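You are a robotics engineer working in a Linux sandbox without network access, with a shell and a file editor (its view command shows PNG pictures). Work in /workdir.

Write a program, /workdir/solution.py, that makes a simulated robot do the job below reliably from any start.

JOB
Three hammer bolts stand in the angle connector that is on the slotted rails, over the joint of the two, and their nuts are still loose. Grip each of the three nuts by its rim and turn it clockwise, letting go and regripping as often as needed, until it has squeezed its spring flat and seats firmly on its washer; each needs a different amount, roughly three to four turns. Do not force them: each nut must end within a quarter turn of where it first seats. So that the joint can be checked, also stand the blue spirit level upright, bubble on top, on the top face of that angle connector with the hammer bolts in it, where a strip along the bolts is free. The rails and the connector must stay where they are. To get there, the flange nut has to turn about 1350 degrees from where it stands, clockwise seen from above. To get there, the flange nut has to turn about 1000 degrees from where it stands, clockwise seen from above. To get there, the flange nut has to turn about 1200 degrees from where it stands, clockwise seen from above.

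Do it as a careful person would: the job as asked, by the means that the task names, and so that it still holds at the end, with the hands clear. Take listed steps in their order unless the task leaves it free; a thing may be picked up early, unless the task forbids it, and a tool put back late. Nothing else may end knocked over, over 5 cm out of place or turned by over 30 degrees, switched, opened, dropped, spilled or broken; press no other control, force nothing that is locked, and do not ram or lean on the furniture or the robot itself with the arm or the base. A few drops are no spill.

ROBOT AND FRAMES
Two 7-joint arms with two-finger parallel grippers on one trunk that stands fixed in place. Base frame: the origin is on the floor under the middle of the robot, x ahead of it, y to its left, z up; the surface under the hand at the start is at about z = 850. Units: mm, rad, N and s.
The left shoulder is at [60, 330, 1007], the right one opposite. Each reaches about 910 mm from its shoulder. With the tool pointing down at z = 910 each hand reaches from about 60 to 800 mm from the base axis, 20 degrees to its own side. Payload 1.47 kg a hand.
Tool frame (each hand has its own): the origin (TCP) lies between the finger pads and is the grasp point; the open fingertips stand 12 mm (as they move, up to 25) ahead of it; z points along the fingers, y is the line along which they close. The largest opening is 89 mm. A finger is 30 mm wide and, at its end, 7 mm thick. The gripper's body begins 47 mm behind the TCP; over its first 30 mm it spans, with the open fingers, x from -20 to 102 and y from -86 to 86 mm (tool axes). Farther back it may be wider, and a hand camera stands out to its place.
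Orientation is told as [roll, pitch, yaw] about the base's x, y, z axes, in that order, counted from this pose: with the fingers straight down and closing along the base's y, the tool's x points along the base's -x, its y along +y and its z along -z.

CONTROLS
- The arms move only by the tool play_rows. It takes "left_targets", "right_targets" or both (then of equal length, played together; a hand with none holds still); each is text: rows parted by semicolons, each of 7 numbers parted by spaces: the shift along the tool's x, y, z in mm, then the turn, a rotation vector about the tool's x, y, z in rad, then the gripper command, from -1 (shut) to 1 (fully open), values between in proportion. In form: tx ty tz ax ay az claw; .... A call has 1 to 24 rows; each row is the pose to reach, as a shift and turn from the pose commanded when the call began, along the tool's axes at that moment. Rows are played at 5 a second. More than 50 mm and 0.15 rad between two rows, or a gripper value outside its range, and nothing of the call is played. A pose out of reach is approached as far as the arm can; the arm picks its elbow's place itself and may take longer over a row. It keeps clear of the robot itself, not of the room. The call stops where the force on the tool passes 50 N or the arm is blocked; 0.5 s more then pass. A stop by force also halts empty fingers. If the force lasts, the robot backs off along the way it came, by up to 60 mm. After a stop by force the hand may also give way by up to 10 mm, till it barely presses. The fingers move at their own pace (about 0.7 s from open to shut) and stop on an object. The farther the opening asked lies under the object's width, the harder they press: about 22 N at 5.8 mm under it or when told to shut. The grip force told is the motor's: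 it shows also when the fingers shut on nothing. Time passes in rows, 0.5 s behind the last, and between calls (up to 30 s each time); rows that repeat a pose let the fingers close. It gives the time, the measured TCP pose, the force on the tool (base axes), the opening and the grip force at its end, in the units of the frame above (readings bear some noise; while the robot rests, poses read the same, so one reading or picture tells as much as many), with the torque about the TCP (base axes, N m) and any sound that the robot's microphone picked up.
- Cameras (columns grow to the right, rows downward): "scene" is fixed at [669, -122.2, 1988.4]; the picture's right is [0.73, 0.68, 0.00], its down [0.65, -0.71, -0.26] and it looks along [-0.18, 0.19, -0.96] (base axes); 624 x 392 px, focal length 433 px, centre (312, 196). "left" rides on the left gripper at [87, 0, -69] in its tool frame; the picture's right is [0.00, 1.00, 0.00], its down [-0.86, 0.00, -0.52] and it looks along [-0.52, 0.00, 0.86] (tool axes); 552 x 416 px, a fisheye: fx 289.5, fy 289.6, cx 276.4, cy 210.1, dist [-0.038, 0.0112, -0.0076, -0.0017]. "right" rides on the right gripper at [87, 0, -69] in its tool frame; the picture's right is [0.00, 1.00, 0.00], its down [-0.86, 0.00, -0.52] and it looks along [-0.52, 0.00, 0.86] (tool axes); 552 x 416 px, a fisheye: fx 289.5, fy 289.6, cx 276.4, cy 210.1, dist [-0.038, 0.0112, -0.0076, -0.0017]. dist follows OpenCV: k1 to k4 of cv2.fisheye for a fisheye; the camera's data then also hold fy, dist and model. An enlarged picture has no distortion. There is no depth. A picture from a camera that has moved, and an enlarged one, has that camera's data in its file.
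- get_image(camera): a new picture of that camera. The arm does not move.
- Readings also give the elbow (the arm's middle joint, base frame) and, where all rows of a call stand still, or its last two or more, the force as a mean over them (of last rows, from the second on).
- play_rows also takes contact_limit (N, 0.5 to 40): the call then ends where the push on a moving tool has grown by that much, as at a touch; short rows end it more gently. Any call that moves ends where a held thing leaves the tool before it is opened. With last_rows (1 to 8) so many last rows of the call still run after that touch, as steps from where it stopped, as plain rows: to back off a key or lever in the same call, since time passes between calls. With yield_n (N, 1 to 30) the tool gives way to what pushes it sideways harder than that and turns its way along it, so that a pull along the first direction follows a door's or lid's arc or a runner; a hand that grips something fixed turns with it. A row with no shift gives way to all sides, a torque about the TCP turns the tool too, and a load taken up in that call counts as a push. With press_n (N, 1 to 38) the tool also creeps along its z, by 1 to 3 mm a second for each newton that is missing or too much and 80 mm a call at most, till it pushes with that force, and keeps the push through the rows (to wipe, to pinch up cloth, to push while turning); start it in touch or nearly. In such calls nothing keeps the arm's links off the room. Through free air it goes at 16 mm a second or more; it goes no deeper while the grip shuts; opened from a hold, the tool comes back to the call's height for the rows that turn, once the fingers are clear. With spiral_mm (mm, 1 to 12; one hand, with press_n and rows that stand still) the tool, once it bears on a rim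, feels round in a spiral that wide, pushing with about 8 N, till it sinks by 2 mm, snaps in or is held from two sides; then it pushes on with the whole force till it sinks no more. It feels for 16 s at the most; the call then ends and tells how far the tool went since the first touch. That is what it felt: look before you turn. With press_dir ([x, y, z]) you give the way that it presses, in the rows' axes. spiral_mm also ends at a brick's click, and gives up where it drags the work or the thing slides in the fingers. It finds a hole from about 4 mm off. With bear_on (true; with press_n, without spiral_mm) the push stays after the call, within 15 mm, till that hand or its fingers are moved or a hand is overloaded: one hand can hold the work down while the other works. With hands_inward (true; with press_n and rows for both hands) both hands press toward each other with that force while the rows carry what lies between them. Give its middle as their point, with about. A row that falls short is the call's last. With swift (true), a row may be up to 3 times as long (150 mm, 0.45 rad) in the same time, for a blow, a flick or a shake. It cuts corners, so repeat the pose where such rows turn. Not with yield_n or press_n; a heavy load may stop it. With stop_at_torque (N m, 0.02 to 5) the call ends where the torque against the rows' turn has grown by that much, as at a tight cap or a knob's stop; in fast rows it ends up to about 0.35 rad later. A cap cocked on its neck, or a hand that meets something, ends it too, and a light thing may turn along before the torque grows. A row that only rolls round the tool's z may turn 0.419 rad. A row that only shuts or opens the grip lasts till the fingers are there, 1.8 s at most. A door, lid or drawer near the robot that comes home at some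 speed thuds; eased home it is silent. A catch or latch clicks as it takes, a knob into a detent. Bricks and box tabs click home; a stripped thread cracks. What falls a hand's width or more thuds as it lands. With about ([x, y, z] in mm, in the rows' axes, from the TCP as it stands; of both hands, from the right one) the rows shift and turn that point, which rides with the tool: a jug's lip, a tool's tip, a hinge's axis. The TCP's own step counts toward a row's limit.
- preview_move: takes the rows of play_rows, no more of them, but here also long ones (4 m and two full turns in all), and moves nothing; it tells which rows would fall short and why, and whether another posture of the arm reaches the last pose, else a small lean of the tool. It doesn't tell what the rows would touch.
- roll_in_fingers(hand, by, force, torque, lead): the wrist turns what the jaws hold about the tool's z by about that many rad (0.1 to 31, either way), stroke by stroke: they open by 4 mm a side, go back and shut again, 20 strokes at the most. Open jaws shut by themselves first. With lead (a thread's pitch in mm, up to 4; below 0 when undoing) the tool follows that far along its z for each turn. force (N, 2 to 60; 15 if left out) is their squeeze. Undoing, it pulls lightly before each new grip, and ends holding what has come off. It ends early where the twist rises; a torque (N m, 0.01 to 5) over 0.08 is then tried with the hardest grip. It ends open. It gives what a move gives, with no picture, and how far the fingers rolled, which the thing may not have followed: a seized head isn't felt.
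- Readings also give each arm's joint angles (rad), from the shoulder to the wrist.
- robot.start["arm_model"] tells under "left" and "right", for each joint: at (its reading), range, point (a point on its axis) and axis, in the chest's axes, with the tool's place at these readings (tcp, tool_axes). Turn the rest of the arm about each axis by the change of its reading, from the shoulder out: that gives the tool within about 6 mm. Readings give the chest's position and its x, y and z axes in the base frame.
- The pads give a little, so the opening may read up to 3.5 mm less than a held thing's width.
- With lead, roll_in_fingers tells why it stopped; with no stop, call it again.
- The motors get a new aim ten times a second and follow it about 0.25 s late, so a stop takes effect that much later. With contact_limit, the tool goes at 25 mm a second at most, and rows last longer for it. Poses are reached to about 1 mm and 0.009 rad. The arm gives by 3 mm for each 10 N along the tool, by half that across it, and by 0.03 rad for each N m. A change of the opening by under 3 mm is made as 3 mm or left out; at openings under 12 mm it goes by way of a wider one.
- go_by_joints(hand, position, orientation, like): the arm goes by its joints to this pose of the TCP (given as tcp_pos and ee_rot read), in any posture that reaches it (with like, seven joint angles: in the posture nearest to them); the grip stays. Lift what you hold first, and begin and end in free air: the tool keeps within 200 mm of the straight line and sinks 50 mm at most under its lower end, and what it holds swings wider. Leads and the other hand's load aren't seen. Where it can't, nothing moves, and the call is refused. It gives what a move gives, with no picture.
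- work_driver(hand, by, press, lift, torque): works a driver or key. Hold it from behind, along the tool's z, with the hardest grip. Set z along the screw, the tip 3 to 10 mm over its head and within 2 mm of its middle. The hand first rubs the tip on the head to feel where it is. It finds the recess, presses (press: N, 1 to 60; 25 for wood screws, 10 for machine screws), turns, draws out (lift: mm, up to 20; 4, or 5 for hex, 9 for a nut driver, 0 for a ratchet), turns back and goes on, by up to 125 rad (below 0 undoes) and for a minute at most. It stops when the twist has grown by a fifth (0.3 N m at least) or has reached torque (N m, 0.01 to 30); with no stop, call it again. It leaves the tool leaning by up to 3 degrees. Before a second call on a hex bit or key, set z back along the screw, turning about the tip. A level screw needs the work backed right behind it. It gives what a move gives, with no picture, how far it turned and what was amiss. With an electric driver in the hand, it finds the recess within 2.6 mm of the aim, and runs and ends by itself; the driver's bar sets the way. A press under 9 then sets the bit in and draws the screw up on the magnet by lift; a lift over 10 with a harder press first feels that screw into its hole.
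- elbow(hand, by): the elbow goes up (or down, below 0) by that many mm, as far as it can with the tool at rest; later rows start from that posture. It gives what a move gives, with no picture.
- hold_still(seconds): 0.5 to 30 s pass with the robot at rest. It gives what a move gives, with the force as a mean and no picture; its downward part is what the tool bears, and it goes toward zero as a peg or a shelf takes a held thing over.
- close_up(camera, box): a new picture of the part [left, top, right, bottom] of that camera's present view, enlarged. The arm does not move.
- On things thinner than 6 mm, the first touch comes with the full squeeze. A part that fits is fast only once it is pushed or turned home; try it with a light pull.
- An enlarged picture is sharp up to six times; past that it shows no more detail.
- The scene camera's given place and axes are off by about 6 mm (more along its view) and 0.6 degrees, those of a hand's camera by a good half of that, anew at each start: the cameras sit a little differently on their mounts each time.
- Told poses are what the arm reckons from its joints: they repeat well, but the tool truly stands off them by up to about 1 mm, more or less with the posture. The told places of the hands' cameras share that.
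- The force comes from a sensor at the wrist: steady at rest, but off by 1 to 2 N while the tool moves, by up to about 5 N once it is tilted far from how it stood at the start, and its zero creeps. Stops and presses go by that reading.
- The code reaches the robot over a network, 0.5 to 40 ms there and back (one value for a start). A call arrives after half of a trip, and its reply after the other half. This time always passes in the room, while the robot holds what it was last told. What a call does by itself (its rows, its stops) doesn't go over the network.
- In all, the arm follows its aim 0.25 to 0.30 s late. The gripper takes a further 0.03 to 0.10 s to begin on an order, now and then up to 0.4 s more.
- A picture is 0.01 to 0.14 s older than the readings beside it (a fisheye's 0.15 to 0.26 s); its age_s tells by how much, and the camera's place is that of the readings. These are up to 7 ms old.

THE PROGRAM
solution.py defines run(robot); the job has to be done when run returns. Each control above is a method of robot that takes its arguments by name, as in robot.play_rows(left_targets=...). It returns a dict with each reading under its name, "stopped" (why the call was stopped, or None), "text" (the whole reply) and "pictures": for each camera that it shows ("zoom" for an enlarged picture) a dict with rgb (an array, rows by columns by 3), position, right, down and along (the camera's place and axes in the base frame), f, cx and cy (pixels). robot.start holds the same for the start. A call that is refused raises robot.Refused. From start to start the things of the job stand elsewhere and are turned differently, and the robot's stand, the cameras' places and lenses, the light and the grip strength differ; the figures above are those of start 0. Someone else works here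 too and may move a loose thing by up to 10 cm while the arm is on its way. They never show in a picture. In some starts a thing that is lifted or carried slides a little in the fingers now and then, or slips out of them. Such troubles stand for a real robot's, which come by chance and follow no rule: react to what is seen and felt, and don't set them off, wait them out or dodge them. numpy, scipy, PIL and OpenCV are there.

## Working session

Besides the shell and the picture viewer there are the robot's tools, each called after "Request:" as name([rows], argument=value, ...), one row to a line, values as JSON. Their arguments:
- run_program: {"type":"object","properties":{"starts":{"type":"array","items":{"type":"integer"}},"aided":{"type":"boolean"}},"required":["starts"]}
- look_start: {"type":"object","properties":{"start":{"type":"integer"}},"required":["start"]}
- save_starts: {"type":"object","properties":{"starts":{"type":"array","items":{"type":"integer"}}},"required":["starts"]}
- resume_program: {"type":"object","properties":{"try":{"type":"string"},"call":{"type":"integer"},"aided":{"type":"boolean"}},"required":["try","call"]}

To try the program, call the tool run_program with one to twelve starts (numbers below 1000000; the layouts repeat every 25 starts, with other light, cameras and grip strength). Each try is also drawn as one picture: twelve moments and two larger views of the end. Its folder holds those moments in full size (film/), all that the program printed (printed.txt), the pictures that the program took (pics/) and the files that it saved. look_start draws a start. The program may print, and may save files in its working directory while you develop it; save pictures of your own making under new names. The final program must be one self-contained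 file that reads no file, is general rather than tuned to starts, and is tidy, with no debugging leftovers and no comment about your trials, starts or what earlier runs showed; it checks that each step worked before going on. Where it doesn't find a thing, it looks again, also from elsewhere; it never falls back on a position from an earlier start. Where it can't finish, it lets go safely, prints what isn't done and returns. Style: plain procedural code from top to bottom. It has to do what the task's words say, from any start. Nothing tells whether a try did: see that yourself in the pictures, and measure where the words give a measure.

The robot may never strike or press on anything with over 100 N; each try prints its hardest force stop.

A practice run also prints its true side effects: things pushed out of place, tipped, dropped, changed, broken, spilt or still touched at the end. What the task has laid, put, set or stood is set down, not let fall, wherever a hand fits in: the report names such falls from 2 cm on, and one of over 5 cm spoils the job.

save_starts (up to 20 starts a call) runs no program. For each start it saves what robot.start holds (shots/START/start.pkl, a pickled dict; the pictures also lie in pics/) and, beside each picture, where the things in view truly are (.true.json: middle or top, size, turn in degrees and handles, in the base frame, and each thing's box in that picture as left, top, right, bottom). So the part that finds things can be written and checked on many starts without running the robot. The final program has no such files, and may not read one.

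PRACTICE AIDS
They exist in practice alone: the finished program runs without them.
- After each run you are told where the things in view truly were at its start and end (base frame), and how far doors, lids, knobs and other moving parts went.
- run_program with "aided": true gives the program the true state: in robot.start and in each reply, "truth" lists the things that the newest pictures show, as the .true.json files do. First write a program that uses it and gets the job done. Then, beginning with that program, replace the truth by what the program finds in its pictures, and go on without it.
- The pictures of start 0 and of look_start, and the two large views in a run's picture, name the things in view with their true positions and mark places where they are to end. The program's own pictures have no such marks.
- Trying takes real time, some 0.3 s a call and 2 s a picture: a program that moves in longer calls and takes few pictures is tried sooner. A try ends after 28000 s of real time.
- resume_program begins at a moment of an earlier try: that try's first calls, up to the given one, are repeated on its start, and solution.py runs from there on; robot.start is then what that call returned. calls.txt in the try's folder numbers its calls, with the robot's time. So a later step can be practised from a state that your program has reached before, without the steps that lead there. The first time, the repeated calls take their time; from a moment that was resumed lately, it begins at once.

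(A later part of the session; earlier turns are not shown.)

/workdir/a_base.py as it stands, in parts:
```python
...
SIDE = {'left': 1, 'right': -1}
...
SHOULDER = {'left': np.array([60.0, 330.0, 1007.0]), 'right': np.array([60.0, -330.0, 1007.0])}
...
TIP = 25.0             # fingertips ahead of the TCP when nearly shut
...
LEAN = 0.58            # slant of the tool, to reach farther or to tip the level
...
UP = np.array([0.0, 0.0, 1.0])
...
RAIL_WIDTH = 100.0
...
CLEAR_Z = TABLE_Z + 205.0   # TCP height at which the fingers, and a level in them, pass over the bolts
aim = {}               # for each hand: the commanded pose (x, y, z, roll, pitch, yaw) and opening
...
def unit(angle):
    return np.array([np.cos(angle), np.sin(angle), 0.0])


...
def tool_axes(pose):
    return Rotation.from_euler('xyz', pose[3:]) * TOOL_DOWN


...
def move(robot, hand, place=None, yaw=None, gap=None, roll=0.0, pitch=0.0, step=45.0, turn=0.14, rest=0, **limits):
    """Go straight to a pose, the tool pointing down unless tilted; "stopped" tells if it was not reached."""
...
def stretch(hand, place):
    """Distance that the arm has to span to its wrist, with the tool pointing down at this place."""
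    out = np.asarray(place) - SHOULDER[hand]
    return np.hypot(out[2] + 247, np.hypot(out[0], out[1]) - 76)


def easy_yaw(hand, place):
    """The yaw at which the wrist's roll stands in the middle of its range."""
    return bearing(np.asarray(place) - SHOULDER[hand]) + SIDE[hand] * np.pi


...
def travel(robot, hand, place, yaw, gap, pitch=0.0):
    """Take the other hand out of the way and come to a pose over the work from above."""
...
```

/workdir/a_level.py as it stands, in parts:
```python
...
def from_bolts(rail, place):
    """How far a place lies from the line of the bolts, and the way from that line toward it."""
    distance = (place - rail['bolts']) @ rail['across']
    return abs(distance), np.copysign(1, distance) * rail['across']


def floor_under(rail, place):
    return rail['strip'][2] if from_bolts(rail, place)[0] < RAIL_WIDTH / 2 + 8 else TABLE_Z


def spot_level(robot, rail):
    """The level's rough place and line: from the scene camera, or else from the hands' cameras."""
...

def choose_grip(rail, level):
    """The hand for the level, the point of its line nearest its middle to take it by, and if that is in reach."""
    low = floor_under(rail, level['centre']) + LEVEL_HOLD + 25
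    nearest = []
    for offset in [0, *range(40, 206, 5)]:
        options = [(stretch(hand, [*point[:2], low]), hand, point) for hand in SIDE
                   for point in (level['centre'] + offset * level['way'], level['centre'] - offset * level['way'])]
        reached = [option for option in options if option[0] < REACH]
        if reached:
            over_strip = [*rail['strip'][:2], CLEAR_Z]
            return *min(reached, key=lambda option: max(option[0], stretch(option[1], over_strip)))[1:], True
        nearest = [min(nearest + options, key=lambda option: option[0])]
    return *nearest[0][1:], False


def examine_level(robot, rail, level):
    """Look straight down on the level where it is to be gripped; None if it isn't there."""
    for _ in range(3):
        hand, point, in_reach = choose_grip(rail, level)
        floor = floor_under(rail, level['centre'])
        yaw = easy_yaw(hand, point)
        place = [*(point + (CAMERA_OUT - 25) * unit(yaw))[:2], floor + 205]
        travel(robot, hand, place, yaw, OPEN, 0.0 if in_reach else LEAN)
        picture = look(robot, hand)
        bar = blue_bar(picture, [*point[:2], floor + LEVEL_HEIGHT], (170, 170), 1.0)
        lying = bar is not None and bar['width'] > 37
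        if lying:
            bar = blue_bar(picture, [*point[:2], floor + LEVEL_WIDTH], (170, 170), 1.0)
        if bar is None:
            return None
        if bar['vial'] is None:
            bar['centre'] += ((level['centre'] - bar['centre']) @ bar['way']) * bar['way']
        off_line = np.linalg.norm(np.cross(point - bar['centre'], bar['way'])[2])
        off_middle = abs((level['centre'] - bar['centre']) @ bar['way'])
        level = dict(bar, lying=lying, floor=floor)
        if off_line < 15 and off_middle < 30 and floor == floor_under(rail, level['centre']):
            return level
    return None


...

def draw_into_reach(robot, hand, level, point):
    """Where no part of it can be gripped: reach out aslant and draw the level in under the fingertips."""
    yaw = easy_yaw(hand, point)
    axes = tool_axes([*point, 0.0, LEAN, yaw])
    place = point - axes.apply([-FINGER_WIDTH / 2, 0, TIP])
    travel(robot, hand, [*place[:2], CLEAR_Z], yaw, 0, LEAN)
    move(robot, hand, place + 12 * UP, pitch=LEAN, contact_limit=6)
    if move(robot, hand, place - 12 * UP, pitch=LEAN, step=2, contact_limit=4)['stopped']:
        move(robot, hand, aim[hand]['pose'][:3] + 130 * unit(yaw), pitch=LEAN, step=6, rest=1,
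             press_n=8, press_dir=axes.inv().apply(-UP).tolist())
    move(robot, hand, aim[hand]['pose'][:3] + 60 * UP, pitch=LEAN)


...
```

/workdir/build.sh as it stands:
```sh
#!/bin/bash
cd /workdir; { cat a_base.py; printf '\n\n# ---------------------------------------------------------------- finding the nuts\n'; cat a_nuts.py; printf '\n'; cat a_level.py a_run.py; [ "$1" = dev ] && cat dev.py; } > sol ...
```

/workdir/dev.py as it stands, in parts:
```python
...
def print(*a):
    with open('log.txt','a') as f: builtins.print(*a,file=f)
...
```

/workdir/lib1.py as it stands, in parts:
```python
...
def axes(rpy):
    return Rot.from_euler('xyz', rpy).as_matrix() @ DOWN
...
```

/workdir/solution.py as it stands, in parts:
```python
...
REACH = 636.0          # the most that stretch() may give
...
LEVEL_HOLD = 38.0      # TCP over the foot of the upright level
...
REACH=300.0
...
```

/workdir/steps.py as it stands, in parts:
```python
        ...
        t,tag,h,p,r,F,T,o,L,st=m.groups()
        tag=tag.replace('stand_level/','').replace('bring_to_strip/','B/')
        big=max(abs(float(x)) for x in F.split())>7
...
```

```bash
cd /workdir && for r in runs/034_*; do echo == $r; cat $r/log.txt | grep -E "EXAM|draw_into" | head -8 | sed -E 's/ J [-0-9. ]+\[/ [/; s/stand_level\///; s/\[[0-9, ]+\] \[/[/' | cut -c1-210 ; done
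```

```text
== runs/034_start300
EXAM [816. 218. 875.] -> (array([817., 223., 902.]), np.float64(130.6), np.float64(22.8), np.False_, True)
  . 32.4 draw_into_reach/draw_into_reach/travel l p 682.2 378.7 1054.2 r 0.00 0.58 -3.06 F -0.2 0.0 -0.4 T 0.00 -0.05 0.02 o 0.0 [(821, 218, 876, 130, 0)] 
  . 37.4 draw_into_reach/draw_into_reach l p 682.8 379.1 943.5 r 0.00 0.58 -3.06 F 0.2 0.0 0.4 T -0.01 0.05 0.00 o 0.0 [(821, 218, 876, 130, 0)] 
  . 40.1 draw_into_reach/draw_into_reach l p 683.0 379.3 930.5 r 0.00 0.58 -3.06 F -0.4 0.1 0.4 T -0.02 -0.02 -0.01 o 0.0 [(821, 218, 876, 130, 0)] stopped in row 11 (left hand): the force on the tool changed
  . 45.3 draw_into_reach/draw_into_reach l p 556.7 368.4 930.3 r 0.00 0.59 -3.06 F 3.4 0.0 8.0 T 0.02 -0.08 0.04 o 0.0 [(723, 232, 876, 139, 0)] 
  . 46.3 draw_into_reach/draw_into_reach l p 552.6 368.8 983.8 r 0.00 0.58 -3.06 F 0.0 -0.1 -0.1 T 0.01 -0.01 0.01 o 0.0 [(720, 232, 876, 140, 0)] 
EXAM [714. 232. 875.] -> (array([722., 232., 902.]), np.float64(139.6), np.float64(22.6), np.False_, True)
EXAM [413. 123. 958.] -> (array([ 415.,  124., 1010.]), np.float64(90.7), np.float64(25.3), np.False_, True)
== runs/034_start302
EXAM [804. 133. 875.] -> (array([807., 144., 902.]), np.float64(166.9), np.float64(21.4), np.False_, False)
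  . 32.8 draw_into_reach/draw_into_reach/travel l p 606.6 190.6 1054.9 r 0.00 0.58 2.89 F -0.3 -0.1 0.3 T 0.00 -0.03 0.02 o 0.0 [(810, 142, 876, -13, 0)] 
  . 37.8 draw_into_reach/draw_into_reach l p 605.9 190.9 943.0 r 0.00 0.58 2.89 F 0.1 -0.2 0.2 T 0.02 0.01 0.03 o 0.0 [(810, 142, 876, -13, 0)] 
  . 40.3 draw_into_reach/draw_into_reach l p 606.1 190.6 930.6 r 0.00 0.58 2.89 F -0.3 -0.4 0.3 T 0.05 -0.02 0.06 o 0.0 [(810, 142, 876, -13, 0)] stopped in row 10 (left hand): the force on the tool changed
  . 45.4 draw_into_reach/draw_into_reach l p 483.0 222.3 930.3 r 0.00 0.59 2.90 F 2.4 -0.8 7.5 T 0.01 -0.08 0.06 o 0.0 [(691, 172, 876, -13, 0)] 
  . 46.5 draw_into_reach/draw_into_reach l p 480.1 223.0 984.5 r 0.00 0.58 2.90 F -0.1 -0.2 0.1 T 0.01 -0.02 0.03 o 0.0 [(687, 173, 876, -13, 0)] 
EXAM [681. 163. 875.] -> (array([689., 174., 902.]), np.float64(166.8), np.float64(21.8), np.False_, True)
EXAM [363.  73. 958.] -> (array([ 364.,   75., 1010.]), np.float64(90.3), np.float64(23.5), np.False_, True)
== runs/034_start304
EXAM [817.  97. 875.] -> (array([827., 102., 902.]), np.float64(116.3), np.float64(20.8), np.False_, False)
  . 33.0 draw_into_reach/draw_into_reach/travel l p 735.9 285.6 1054.5 r 0.00 0.58 3.08 F 0.2 -0.6 -0.8 T 0.09 -0.05 0.04 o 0.0 [(833, 91, 876, 117, 0)] 
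  . 38.0 draw_into_reach/draw_into_reach l p 735.1 285.8 942.4 r 0.00 0.58 3.08 F 0.4 -0.2 -0.6 T 0.04 -0.01 0.01 o 0.0 [(833, 91, 876, 117, 0)] 
  . 40.6 draw_into_reach/draw_into_reach l p 735.3 285.6 929.3 r 0.00 0.58 3.08 F -0.1 -0.7 -0.4 T 0.11 -0.08 0.07 o 0.0 [(833, 91, 876, 117, 0)] stopped in row 10 (left hand): the force on the tool changed
  . 45.7 draw_into_reach/draw_into_reach l p 608.8 294.3 929.6 r 0.00 0.60 3.08 F 2.9 -1.0 7.6 T 0.08 -0.18 0.06 o 0.0 [(741, 119, 876, 126, 0)] 
  . 46.6 draw_into_reach/draw_into_reach l p 605.1 294.4 981.4 r -0.00 0.58 3.08 F 0.3 -0.6 -0.9 T 0.09 -0.05 0.05 o 0.0 [(738, 120, 876, 127, 0)] 
EXAM [720. 127. 875.] -> (array([739., 119., 902.]), np.float64(126.5), np.float64(21.0), np.False_, True)
EXAM [639. 179. 875.] -> (array([658., 171., 902.]), np.float64(91.1), np.float64(22.7), np.False_, True)
== runs/034_start319
EXAM [795.  33. 875.] -> (array([793.,  36., 902.]), np.float64(141.7), np.float64(22.1), np.False_, True)
  . 32.5 draw_into_reach/draw_into_reach/travel l p 630.8 164.2 1055.0 r 0.00 0.58 2.85 F 0.0 0.3 0.1 T -0.04 -0.01 -0.02 o 0.0 [(796, 33, 876, 141, 0)] 
  . 37.6 draw_into_reach/draw_into_reach l p 631.2 164.0 943.5 r 0.00 0.58 2.86 F 0.0 0.4 0.4 T -0.04 0.01 -0.02 o 0.0 [(796, 33, 876, 141, 0)] 
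  . 40.2 draw_into_reach/draw_into_reach l p 631.2 164.1 930.6 r -0.01 0.58 2.86 F 0.0 0.3 0.8 T -0.02 0.03 -0.01 o 0.0 [(796, 33, 876, 141, 0)] stopped in row 10 (left hand): the force on the tool changed
  . 45.4 draw_into_reach/draw_into_reach l p 519.5 200.4 935.3 r 0.01 0.60 2.88 F 24.9 -2.3 13.0 T 0.01 0.69 0.36 o 0.0 [(705, 66, 876, 143, 0)] 
  . 46.4 draw_into_reach/draw_into_reach l p 511.5 200.9 944.6 r 0.01 0.57 2.87 F 0.1 -0.3 0.9 T 0.05 0.02 0.03 o 0.0 [(705, 66, 876, 143, 0)] stopped in row 2 (left hand): the force on the tool passed i
EXAM [702.  67. 875.] -> (array([702.,  69., 902.]), np.float64(143.1), np.float64(22.4), np.False_, True)
EXAM [413.  73. 958.] -> (array([ 413.,   71., 1010.]), np.float64(90.9), np.float64(24.3), np.False_, True)
```

```bash
cd /workdir && python - <<'EOF'
l=open('a_level.py').read()
l=l.replace("def draw_into_reach(robot, hand, level, point):","def draw_into_reach(robot, rail, hand, point):")
l=l.replace("draw_into_reach(robot, hand, level, point)","draw_into_reach(robot, rail, hand, point)")
l=l.replace('''    travel(robot, hand, [*place[:2], CLEAR_Z], yaw, 0, LEAN)
''','''    way_in = np.clip(from_bolts(rail, place)[0] - RAIL_WIDTH / 2 - 85, 0, 130) * unit(yaw)
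    travel(robot, hand, [*place[:2], CLEAR_Z], yaw, 0, LEAN)
''')
l=l.replace("aim[hand]['pose'][:3] + 130 * unit(yaw), pitch","aim[hand]['pose'][:3] + way_in, pitch")
open('a_level.py','w').write(l)
EOF
sed -n '/def draw_into_reach/,/^def pull_near/p' a_level.py
cat > a_far.py <<'EOF'

# ---- dev: first push the level out of reach
_sl=stand_level
def stand_level(robot,rail):
    rng=np.random.default_rng(int(abs(robot.start['pictures']['scene']['position'][0])*1000))
    for _ in range(3):
        level=examine_level(robot,rail,spot_level(robot,rail))
        hand,point,ok=choose_grip(rail,level)
        if not ok: break
        ends=[level['centre']+s*190*level['way'] for s in(-1,1)]
        _,hand,point=min([(stretch(h,p),h,p) for h in SIDE for p in ends],key=lambda o:o[0])
        yaw=easy_yaw(hand,point); axes=tool_axes([*point,0,LEAN,yaw]); place=point-axes.apply([-15,0,TIP])
        travel(robot,hand,[*place[:2],CLEAR_Z],yaw,0,LEAN)
        move(robot,hand,place+12*UP,pitch=LEAN,contact_limit=6)
        move(robot,hand,place-12*UP,pitch=LEAN,step=2,contact_limit=4)
        r=np.linalg.norm((point-SHOULDER[hand])[:2])
        move(robot,hand,aim[hand]['pose'][:3]-(rng.uniform(720,800)-r)*unit(yaw),pitch=LEAN,step=6,rest=1,press_n=8,press_dir=axes.inv().apply(-UP).tolist())
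        move(robot,hand,aim[hand]['pose'][:3]+60*UP,pitch=LEAN)
    print('PUSHED')
    _sl(robot,rail)
EOF
cat a_base.py a_nuts.py a_level.py a_run2.py a_far.py dev.py > solution.py; python -c "import solution"
```

```text
def draw_into_reach(robot, rail, hand, point):
    """Where no part of it can be gripped: reach out aslant and draw the level in under the fingertips."""
    yaw = easy_yaw(hand, point)
    axes = tool_axes([*point, 0.0, LEAN, yaw])
    place = point - axes.apply([-FINGER_WIDTH / 2, 0, TIP])
    way_in = np.clip(from_bolts(rail, place)[0] - RAIL_WIDTH / 2 - 85, 0, 130) * unit(yaw)
    travel(robot, hand, [*place[:2], CLEAR_Z], yaw, 0, LEAN)
    move(robot, hand, place + 12 * UP, pitch=LEAN, contact_limit=6)
    if move(robot, hand, place - 12 * UP, pitch=LEAN, step=2, contact_limit=4)['stopped']:
        move(robot, hand, aim[hand]['pose'][:3] + way_in, pitch=LEAN, step=6, rest=1,
             press_n=8, press_dir=axes.inv().apply(-UP).tolist())
    move(robot, hand, aim[hand]['pose'][:3] + 60 * UP, pitch=LEAN)


def pull_near(robot, rail, hand, level, point):
```

Request:
run_program(starts=[302,304,307,319], aided=true)

```text
start 302: the program ran to its end; ended at 148 s after 77 calls; force stops 0; side effects: none; picture: runs/035_start302/film.png
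truly, at the start (base frame, mm): flange nut middle [403.0, -102.0, 975.0], turned to 700.0 degrees (shut 0.0, open 2051.0); flange nut middle [401.0, -2.0, 974.0], turned to 1050.0 degrees (shut 0.0, open 2051.0); flange nut middle [400.0, 98.0, 975.0], turned to 850.0 degrees (shut 0.0, open 2051.0); spirit level middle [810.0, 142.0, 876.0], turned -13.0 degrees; angle connector middle [384.0, 73.0, 916.0], turned 90.0 degrees; sprung washer middle [400.0, 98.0, 961.0], slid to 8.0 (shut 0.0, open 18.0); hammer bolt middle [400.0, 98.0, 965.0], turned 90.0 degrees; sprung washer middle [403.0, -102.0, 961.0], slid to 8.0 (shut 0.0, open 18.0); hammer bolt middle [403.0, -102.0, 965.0], turned 91.0 degrees; sprung washer middle [401.0, -2.0, 961.0], slid to 8.0 (shut 0.0, open 18.0); hammer bolt middle [401.0, -2.0, 965.0], turned 91.0 degrees; slotted rail middle [400.0, 341.0, 900.0], turned 90.0 degrees; slotted rail middle [405.0, -242.0, 900.0], turned 91.0 degrees
truly, at the end (base frame, mm): flange nut middle [403.0, -102.0, 975.0], turned to 700.0 degrees (shut 0.0, open 2051.0); flange nut middle [401.0, -2.0, 974.0], turned to 1050.0 degrees (shut 0.0, open 2051.0); flange nut middle [400.0, 98.0, 975.0], turned to 850.0 degrees (shut 0.0, open 2051.0); spirit level middle [363.0, 71.0, 984.0], turned -89.0 degrees; angle connector middle [384.0, 73.0, 916.0], turned 90.0 degrees; slotted rail middle [400.0, 341.0, 900.0], turned 90.0 degrees; direction switch middle [516.0, -573.0, 1013.0], slid to 5.0 (shut -5.0, open 5.0); impact wrench middle [527.0, -579.0, 993.0], turned -95.0 degrees; slotted rail middle [405.0, -242.0, 900.0], turned 91.0 degrees; pack release key middle [472.0, -574.0, 921.0], slid to -0.0 (shut 0.0, open 4.0); sprung washer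 middle [403.0, -102.0, 961.0], slid to 8.0 (shut 0.0, open 18.0); hammer bolt middle [403.0, -102.0, 965.0], turned 91.0 degrees; sprung washer middle [400.0, 98.0, 961.0], slid to 8.0 (shut 0.0, open 18.0); hammer bolt middle [400.0, 98.0, 965.0], turned 90.0 degrees
truly, parts that move: flange nut turns from 0 (shut) to 2051 (open) degrees: 700 at the start, 700 to 700 on the way, 700 at the end; flange nut turns from 0 (shut) to 2051 (open) degrees: 1050 at the start, 1050 to 1050 on the way, 1050 at the end; flange nut turns from 0 (shut) to 2051 (open) degrees: 850 at the start, 850 to 850 on the way, 850 at the end; sprung washer slides from 0 (shut) to 18 (open) mm: 8 at the start, -0 to 8 on the way, 8 at the end; flange nut turns from 0 (shut) to 3703 (open) degrees: -0 at the start, -0 to -0 on the way, -0 at the end; direction switch slides from -5 (shut) to 5 (open) mm: 5 at the start, 5 to 5 on the way, 5 at the end; wrench trigger slides from 0 (shut) to 8 (open) mm: -0 at the start, -0 to -0 on the way, -0 at the end; pack release key slides from 0 (shut) to 4 (open) mm: -0 at the start, -0 to -0 on the way, -0 at the end

start 304: the program ran to its end; ended at 140 s after 78 calls; force stops 1, the hardest at 50 N; side effects: none; picture: runs/035_start304/film.png
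truly, at the start (base frame, mm): flange nut middle [503.0, -202.0, 975.0], turned to 700.0 degrees (shut 0.0, open 2051.0); flange nut middle [501.0, -102.0, 974.0], turned to 1050.0 degrees (shut 0.0, open 2051.0); flange nut middle [500.0, -2.0, 975.0], turned to 850.0 degrees (shut 0.0, open 2051.0); spirit level middle [833.0, 91.0, 876.0], turned 117.0 degrees; angle connector middle [484.0, -27.0, 916.0], turned 90.0 degrees; sprung washer middle [500.0, -2.0, 961.0], slid to 8.0 (shut 0.0, open 18.0); hammer bolt middle [500.0, -2.0, 965.0], turned 90.0 degrees; sprung washer middle [501.0, -102.0, 961.0], slid to 8.0 (shut 0.0, open 18.0); hammer bolt middle [501.0, -102.0, 965.0], turned 91.0 degrees; sprung washer middle [503.0, -202.0, 961.0], slid to 8.0 (shut 0.0, open 18.0); hammer bolt middle [503.0, -202.0, 965.0], turned 91.0 degrees
truly, at the end (base frame, mm): flange nut middle [503.0, -202.0, 975.0], turned to 700.0 degrees (shut 0.0, open 2051.0); flange nut middle [501.0, -102.0, 974.0], turned to 1050.0 degrees (shut 0.0, open 2051.0); flange nut middle [500.0, -2.0, 975.0], turned to 850.0 degrees (shut 0.0, open 2051.0); spirit level middle [464.0, -30.0, 984.0], turned 91.0 degrees; angle connector middle [484.0, -27.0, 916.0], turned 90.0 degrees; slotted rail middle [505.0, -342.0, 900.0], turned 91.0 degrees; sprung washer middle [503.0, -202.0, 961.0], slid to 8.0 (shut 0.0, open 18.0); hammer bolt middle [503.0, -202.0, 965.0], turned 91.0 degrees; slotted rail middle [500.0, 241.0, 900.0], turned 90.0 degrees
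truly, parts that move: flange nut turns from 0 (shut) to 2051 (open) degrees: 700 at the start, 700 to 700 on the way, 700 at the end; flange nut turns from 0 (shut) to 2051 (open) degrees: 1050 at the start, 1050 to 1050 on the way, 1050 at the end; flange nut turns from 0 (shut) to 2051 (open) degrees: 850 at the start, 850 to 850 on the way, 850 at the end; sprung washer slides from 0 (shut) to 18 (open) mm: 8 at the start, 8 to 8 on the way, 8 at the end; direction switch slides from -5 (shut) to 5 (open) mm: 5 at the start, 5 to 5 on the way, 5 at the end; flange nut turns from 0 (shut) to 3703 (open) degrees: -0 at the start, -0 to -0 on the way, -0 at the end; pack release key slides from 0 (shut) to 4 (open) mm: -0 at the start, -0 to -0 on the way, -0 at the end

start 307: the program ran to its end; ended at 145 s after 77 calls; force stops 0; side effects: none; picture: runs/035_start307/film.png
truly, at the start (base frame, mm): flange nut middle [503.0, -102.0, 975.0], turned to 700.0 degrees (shut 0.0, open 2051.0); flange nut middle [501.0, -2.0, 974.0], turned to 1050.0 degrees (shut 0.0, open 2051.0); flange nut middle [500.0, 98.0, 975.0], turned to 850.0 degrees (shut 0.0, open 2051.0); spirit level middle [794.0, 110.0, 876.0], turned -33.0 degrees; angle connector middle [484.0, 73.0, 916.0], turned 90.0 degrees; sprung washer middle [503.0, -102.0, 961.0], slid to 8.0 (shut 0.0, open 18.0); hammer bolt middle [503.0, -102.0, 965.0], turned 91.0 degrees; sprung washer middle [501.0, -2.0, 961.0], slid to 8.0 (shut 0.0, open 18.0); hammer bolt middle [501.0, -2.0, 965.0], turned 91.0 degrees; sprung washer middle [500.0, 98.0, 961.0], slid to 8.0 (shut 0.0, open 18.0); hammer bolt middle [500.0, 98.0, 965.0], turned 90.0 degrees; slotted rail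 middle [505.0, -242.0, 900.0], turned 91.0 degrees; slotted rail middle [500.0, 341.0, 900.0], turned 90.0 degrees
truly, at the end (base frame, mm): flange nut middle [503.0, -102.0, 975.0], turned to 700.0 degrees (shut 0.0, open 2051.0); flange nut middle [501.0, -2.0, 974.0], turned to 1050.0 degrees (shut 0.0, open 2051.0); flange nut middle [500.0, 98.0, 975.0], turned to 850.0 degrees (shut 0.0, open 2051.0); spirit level middle [464.0, 72.0, 984.0], turned -89.0 degrees; angle connector middle [484.0, 73.0, 916.0], turned 90.0 degrees; slotted rail middle [500.0, 341.0, 900.0], turned 90.0 degrees; slotted rail middle [505.0, -242.0, 900.0], turned 91.0 degrees; direction switch middle [616.0, -573.0, 1013.0], slid to 5.0 (shut -5.0, open 5.0)
truly, parts that move: flange nut turns from 0 (shut) to 2051 (open) degrees: 700 at the start, 700 to 700 on the way, 700 at the end; flange nut turns from 0 (shut) to 2051 (open) degrees: 1050 at the start, 1050 to 1050 on the way, 1050 at the end; flange nut turns from 0 (shut) to 2051 (open) degrees: 850 at the start, 850 to 850 on the way, 850 at the end; sprung washer slides from 0 (shut) to 18 (open) mm: 8 at the start, -0 to 8 on the way, 8 at the end; flange nut turns from 0 (shut) to 3703 (open) degrees: -0 at the start, -0 to -0 on the way, -0 at the end; direction switch slides from -5 (shut) to 5 (open) mm: 5 at the start, 5 to 5 on the way, 5 at the end

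start 319: the program ran to its end; ended at 142 s after 79 calls; force stops 0; side effects: none; picture: runs/035_start319/film.png
truly, at the start (base frame, mm): flange nut middle [453.0, -102.0, 975.0], turned to 700.0 degrees (shut 0.0, open 2051.0); flange nut middle [451.0, -2.0, 974.0], turned to 1050.0 degrees (shut 0.0, open 2051.0); flange nut middle [450.0, 98.0, 975.0], turned to 850.0 degrees (shut 0.0, open 2051.0); spirit level middle [796.0, 33.0, 876.0], turned 141.0 degrees; angle connector middle [434.0, 73.0, 916.0], turned 90.0 degrees; sprung washer middle [453.0, -102.0, 961.0], slid to 8.0 (shut 0.0, open 18.0); hammer bolt middle [453.0, -102.0, 965.0], turned 91.0 degrees; sprung washer middle [451.0, -2.0, 961.0], slid to 8.0 (shut 0.0, open 18.0); hammer bolt middle [451.0, -2.0, 965.0], turned 91.0 degrees; sprung washer middle [450.0, 98.0, 961.0], slid to 8.0 (shut 0.0, open 18.0); hammer bolt middle [450.0, 98.0, 965.0], turned 90.0 degrees; slotted rail middle [455.0, -242.0, 900.0], turned 91.0 degrees
truly, at the end (base frame, mm): flange nut middle [453.0, -102.0, 975.0], turned to 700.0 degrees (shut 0.0, open 2051.0); flange nut middle [451.0, -2.0, 974.0], turned to 1050.0 degrees (shut 0.0, open 2051.0); flange nut middle [450.0, 98.0, 975.0], turned to 850.0 degrees (shut 0.0, open 2051.0); spirit level middle [413.0, 72.0, 984.0], turned 91.0 degrees; angle connector middle [434.0, 73.0, 916.0], turned 90.0 degrees; slotted rail middle [450.0, 341.0, 900.0], turned 90.0 degrees; direction switch middle [566.0, -573.0, 1013.0], slid to 5.0 (shut -5.0, open 5.0); impact wrench middle [577.0, -579.0, 993.0], turned -95.0 degrees; slotted rail middle [455.0, -242.0, 900.0], turned 91.0 degrees; pack release key middle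 [522.0, -574.0, 921.0], slid to -0.0 (shut 0.0, open 4.0)
truly, parts that move: flange nut turns from 0 (shut) to 2051 (open) degrees: 700 at the start, 700 to 700 on the way, 700 at the end; flange nut turns from 0 (shut) to 2051 (open) degrees: 1050 at the start, 1050 to 1050 on the way, 1050 at the end; flange nut turns from 0 (shut) to 2051 (open) degrees: 850 at the start, 850 to 850 on the way, 850 at the end; sprung washer slides from 0 (shut) to 18 (open) mm: 8 at the start, -0 to 8 on the way, 8 at the end; flange nut turns from 0 (shut) to 3703 (open) degrees: -0 at the start, -0 to -0 on the way, -0 at the end; direction switch slides from -5 (shut) to 5 (open) mm: 5 at the start, 5 to 5 on the way, 5 at the end; pack release key slides from 0 (shut) to 4 (open) mm: -0 at the start, -0 to -0 on the way, -0 at the end
```

```bash
cd /workdir && for r in runs/035_*; do echo == $r; cat $r/log.txt | sed -n '/PUSHED/,$p' | grep -E "EXAM|draw_into|passed" | head -12 | sed -E 's/ J [-0-9. ]+\[/ [/; s/stand_level\///g; s/\[[0-9, ]+\] \[/[/; s/np.float64//g' | cut -c1-190 ; done; echo; grep -B4 -A3 "passed" runs/035_start304/log.txt | sed -E 's/stand_level\///g; s/\[[0-9, ]+\] \[/[/' | cut -c1-260
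```

```text
== runs/035_start302
EXAM [1013.   80.  875.] -> (array([1016.,   90.,  902.]), (166.8), (21.3), np.False_, False)
  . 72.1 draw_into_reach/travel l p 815.6 138.0 1054.1 r -0.00 0.57 2.89 F -0.4 0.0 0.0 T -0.03 -0.07 0.01 o 0.0 [(1012, 89, 876, -13, 0)] 
  . 77.2 draw_into_reach l p 814.6 137.8 942.2 r -0.00 0.58 2.89 F -0.2 -0.7 0.3 T 0.08 -0.03 0.07 o 0.0 [(1012, 89, 876, -13, 0)] 
  . 79.6 draw_into_reach l p 814.6 137.5 930.6 r -0.00 0.58 2.89 F -0.2 -0.1 0.6 T 0.01 -0.02 0.03 o 0.0 [(1012, 89, 876, -13, 0)] stopped in row 9 (left hand): the force on the tool changed
  . 84.7 draw_into_reach l p 691.5 169.3 930.4 r 0.00 0.59 2.89 F 2.8 -0.6 7.4 T -0.02 -0.15 0.00 o 0.0 [(895, 119, 876, -13, 0)] 
  . 85.8 draw_into_reach l p 689.0 170.4 982.1 r 0.00 0.58 2.89 F 0.0 0.0 -0.1 T -0.02 -0.02 0.01 o 0.0 [(891, 120, 876, -13, 0)] 
EXAM [890. 110. 875.] -> (array([893., 120., 902.]), (166.4), (21.7), np.False_, False)
EXAM [602.  40. 875.] -> (array([610.,  54., 902.]), (91.2), (22.0), np.False_, True)
EXAM [363.  73. 958.] -> (array([ 365.,   71., 1010.]), (90.7), (23.6), np.False_, True)
== runs/035_start304
EXAM [842.  90. 875.] -> (array([852.,  94., 902.]), (113.3), (20.8), np.False_, False)
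  . 61.5 draw_into_reach/travel l p 769.3 282.5 1054.5 r 0.00 0.58 3.08 F 0.1 -0.7 -1.0 T 0.10 -0.07 0.05 o 0.0 [(858, 84, 876, 113, 0)] 
  . 66.5 draw_into_reach l p 769.5 282.5 943.3 r 0.00 0.58 3.08 F 0.0 -0.5 -0.8 T 0.08 -0.07 0.04 o 0.0 [(858, 84, 876, 113, 0)] 
  . 69.2 draw_into_reach l p 769.3 282.8 929.4 r 0.00 0.58 3.08 F 0.1 -0.4 -0.1 T 0.07 -0.05 0.04 o 0.0 [(858, 84, 876, 113, 0)] stopped in row 11 (left hand): the force on the tool changed
  . 74.3 draw_into_reach l p 642.2 291.2 929.6 r -0.01 0.60 3.08 F 2.5 -1.1 7.5 T 0.14 -0.16 0.10 o 0.0 [(771, 112, 876, 124, 0)] 
  . 75.4 draw_into_reach l p 639.6 291.7 981.1 r -0.01 0.58 3.08 F -0.1 0.1 -1.1 T 0.00 -0.11 0.00 o 0.0 [(769, 113, 876, 125, 0)] 
EXAM [751. 119. 875.] -> (array([767., 114., 902.]), (124.4), (21.1), np.False_, True)
EXAM [639. 174. 875.] -> (array([658., 167., 902.]), (91.1), (22.7), np.False_, True)
EXAM [463. -27. 958.] -> (array([ 461.,  -30., 1010.]), (91.8), (24.7), np.False_, True)
== runs/035_start307
EXAM [965.  68. 875.] -> (array([957.,  69., 902.]), (143.9), (22.4), np.False_, True)
  . 70.6 draw_into_reach/travel l p 790.8 189.8 1054.7 r 0.00 0.58 2.95 F 0.4 0.1 -0.3 T -0.02 0.04 -0.01 o 0.0 [(962, 67, 876, -36, 0)] 
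  . 76.4 draw_into_reach l p 790.2 190.5 943.4 r 0.00 0.58 2.95 F -0.2 -0.4 0.0 T 0.06 -0.02 0.04 o 0.0 [(962, 67, 876, -36, 0)] 
  . 79.0 draw_into_reach l p 790.5 190.4 930.7 r 0.00 0.58 2.95 F 0.7 -0.4 0.9 T 0.05 0.06 0.02 o 0.0 [(962, 67, 876, -36, 0)] stopped in row 10 (left hand): the force on the tool changed
  . 84.2 draw_into_reach l p 664.9 213.3 930.5 r 0.00 0.59 2.95 F 2.5 -0.6 8.5 T -0.01 -0.10 0.04 o 0.0 [(850, 100, 876, -32, 0)] 
  . 85.1 draw_into_reach l p 662.4 214.6 983.0 r 0.00 0.58 2.95 F 0.3 0.0 -0.7 T -0.01 -0.02 -0.01 o 0.0 [(847, 101, 876, -32, 0)] 
EXAM [850. 103. 875.] -> (array([849., 101., 902.]), (147.8), (22.9), np.False_, False)
EXAM [663. 178. 875.] -> (array([660., 174., 902.]), (91.2), (25.8), np.False_, True)
EXAM [463.  73. 958.] -> (array([ 464.,   72., 1010.]), (90.4), (25.3), np.False_, True)
== runs/035_start319
EXAM [907.  -9. 875.] -> (array([903.,  -6., 902.]), (139.1), (22.1), np.False_, True)
  . 68.2 draw_into_reach/travel l p 746.9 128.5 1055.2 r 0.00 0.58 2.85 F 0.1 0.2 0.3 T -0.03 0.02 -0.01 o 0.0 [(907, -9, 876, 139, 0)] 
  . 74.0 draw_into_reach l p 748.1 128.4 944.1 r 0.00 0.58 2.86 F 0.0 0.3 0.3 T -0.03 0.01 0.00 o 0.0 [(907, -9, 876, 139, 0)] 
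  . 76.8 draw_into_reach l p 747.2 128.4 930.8 r 0.00 0.58 2.86 F 0.3 0.1 0.9 T 0.00 0.00 0.01 o 0.0 [(907, -9, 876, 139, 0)] stopped in row 11 (left hand): the force on the tool changed
  . 82.0 draw_into_reach l p 625.2 163.9 930.7 r 0.00 0.60 2.86 F 2.7 -1.0 7.5 T -0.04 -0.11 0.03 o 0.0 [(799, 35, 876, 142, 0)] 
  . 83.0 draw_into_reach l p 621.8 164.9 983.1 r 0.00 0.58 2.86 F 0.3 -0.2 0.1 T 0.04 0.03 0.02 o 0.0 [(796, 37, 876, 142, 0)] 
EXAM [795.  37. 875.] -> (array([795.,  38., 902.]), (142.5), (22.5), np.False_, False)
EXAM [606.  50. 875.] -> (array([611.,  51., 902.]), (91.2), (22.8), np.False_, True)
EXAM [413.  73. 958.] -> (array([ 413.,   73., 1010.]), (91.1), (24.1), np.False_, True)

EXAM [817.  97. 875.] -> (array([827., 102., 902.]), np.float64(116.6), np.float64(21.1), np.False_, False)
  . 34.0 travel l p 741.4 271.6 1055.6 r 0.00 0.58 3.06 F 0.2 -0.8 -1.0 T 0.13 -0.07 0.07 o 0.0 J 0.3 0.3 -0.3 1.6 0.2 0.6 -0.1 [(833, 91, 876, 117, 0)] 
  . 39.1 stand_level l p 741.6 272.5 942.6 r 0.00 0.58 3.06 F 0.3 -0.5 -0.9 T 0.08 -0.05 0.04 o 0.0 J 0.3 0.4 -0.3 1.8 0.3 0.3 -0.2 [(833, 91, 876, 117, 0)] 
  . 41.6 stand_level l p 741.2 272.4 929.3 r 0.00 0.58 3.06 F 0.0 -0.6 -0.2 T 0.10 -0.05 0.05 o 0.0 J 0.3 0.4 -0.3 1.8 0.3 0.3 -0.2 [(833, 91, 876, 117, 0)] stopped in row 10 (left hand): the force on the tool changed
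  . 43.7 stand_level l p 780.1 271.0 929.1 r 0.00 0.59 3.06 F 0.0 -1.1 -0.1 T 0.11 -0.05 0.06 o 0.0 J 0.3 0.6 -0.2 1.6 0.3 0.4 -0.2 [(858, 84, 876, 113, 0)] stopped in row 8 (left hand): the force on the tool passed i
  . 44.6 stand_level l p 779.4 269.7 988.5 r -0.01 0.58 3.05 F 0.6 -1.2 -1.3 T 0.16 -0.02 0.08 o 0.0 J 0.3 0.5 -0.3 1.6 0.2 0.5 -0.1 [(858, 84, 876, 113, 0)] 
  . 46.1 spot_level/park/rise l p 780.3 270.5 1031.7 r 0.00 0.20 3.06 F 0.3 -0.6 -0.3 T 0.09 0.03 0.01 o 0.0 J 0.1 1.0 -0.2 0.4 0.2 1.5 -0.0 [(858, 84, 876, 113, 0)] 
  . 47.1 spot_level/park/rise l p 779.2 270.8 1031.9 r 0.00 0.20 3.06 F 0.2 -0.7 -0.3 T 0.10 0.03 0.03 o 0.0 J 0.1 1.0 -0.2 0.5 0.2 1.5 -0.0 [(858, 84, 876, 113, 0)] 
```

```bash
cd /workdir && python - <<'EOF'
l=open('a_level.py').read()
i=l.index('def choose_grip'); j=l.index('def examine_level')
l=l[:i]+'''def choose_grip(rail, level):
    """The hand for the level, the point of its line at which to take it, and whether it can grip there.

    Of the points in reach it is the one nearest to the middle; if there is none, one near a shoulder.
    """
    centre, way = level['centre'], level['way']
    low = floor_under(rail, centre) + LEVEL_HOLD + 25
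    over_strip = [*rail['strip'][:2], CLEAR_Z]
    options = []
    for offset in [0, *range(40, 206, 5)]:
        options += [(stretch(hand, [*point[:2], low]), hand, point)
                    for hand in SIDE for point in (centre + offset * way, centre - offset * way)]
        reached = [option for option in options if option[0] < REACH]
        if reached:
            _, hand, point = min(reached, key=lambda option: max(option[0], stretch(option[1], over_strip)))
            return hand, point, True
    _, hand, point = min(options, key=lambda option: option[0])
    return hand, centre + 0.88 * (point - centre), False


'''+l[j:]
open('a_level.py','w').write(l)
EOF
./build.sh && python -m pyflakes solution.py 2>&1 | head; awk 'length>118' solution.py | head; diff good_028.py solution.py | grep -c '^[<>]'; md5sum solution.py
```

```text
695 solution.py
python3.13: No module named pyflakes
93
11002977ae9e05c091b12d28f99ee044  solution.py
```

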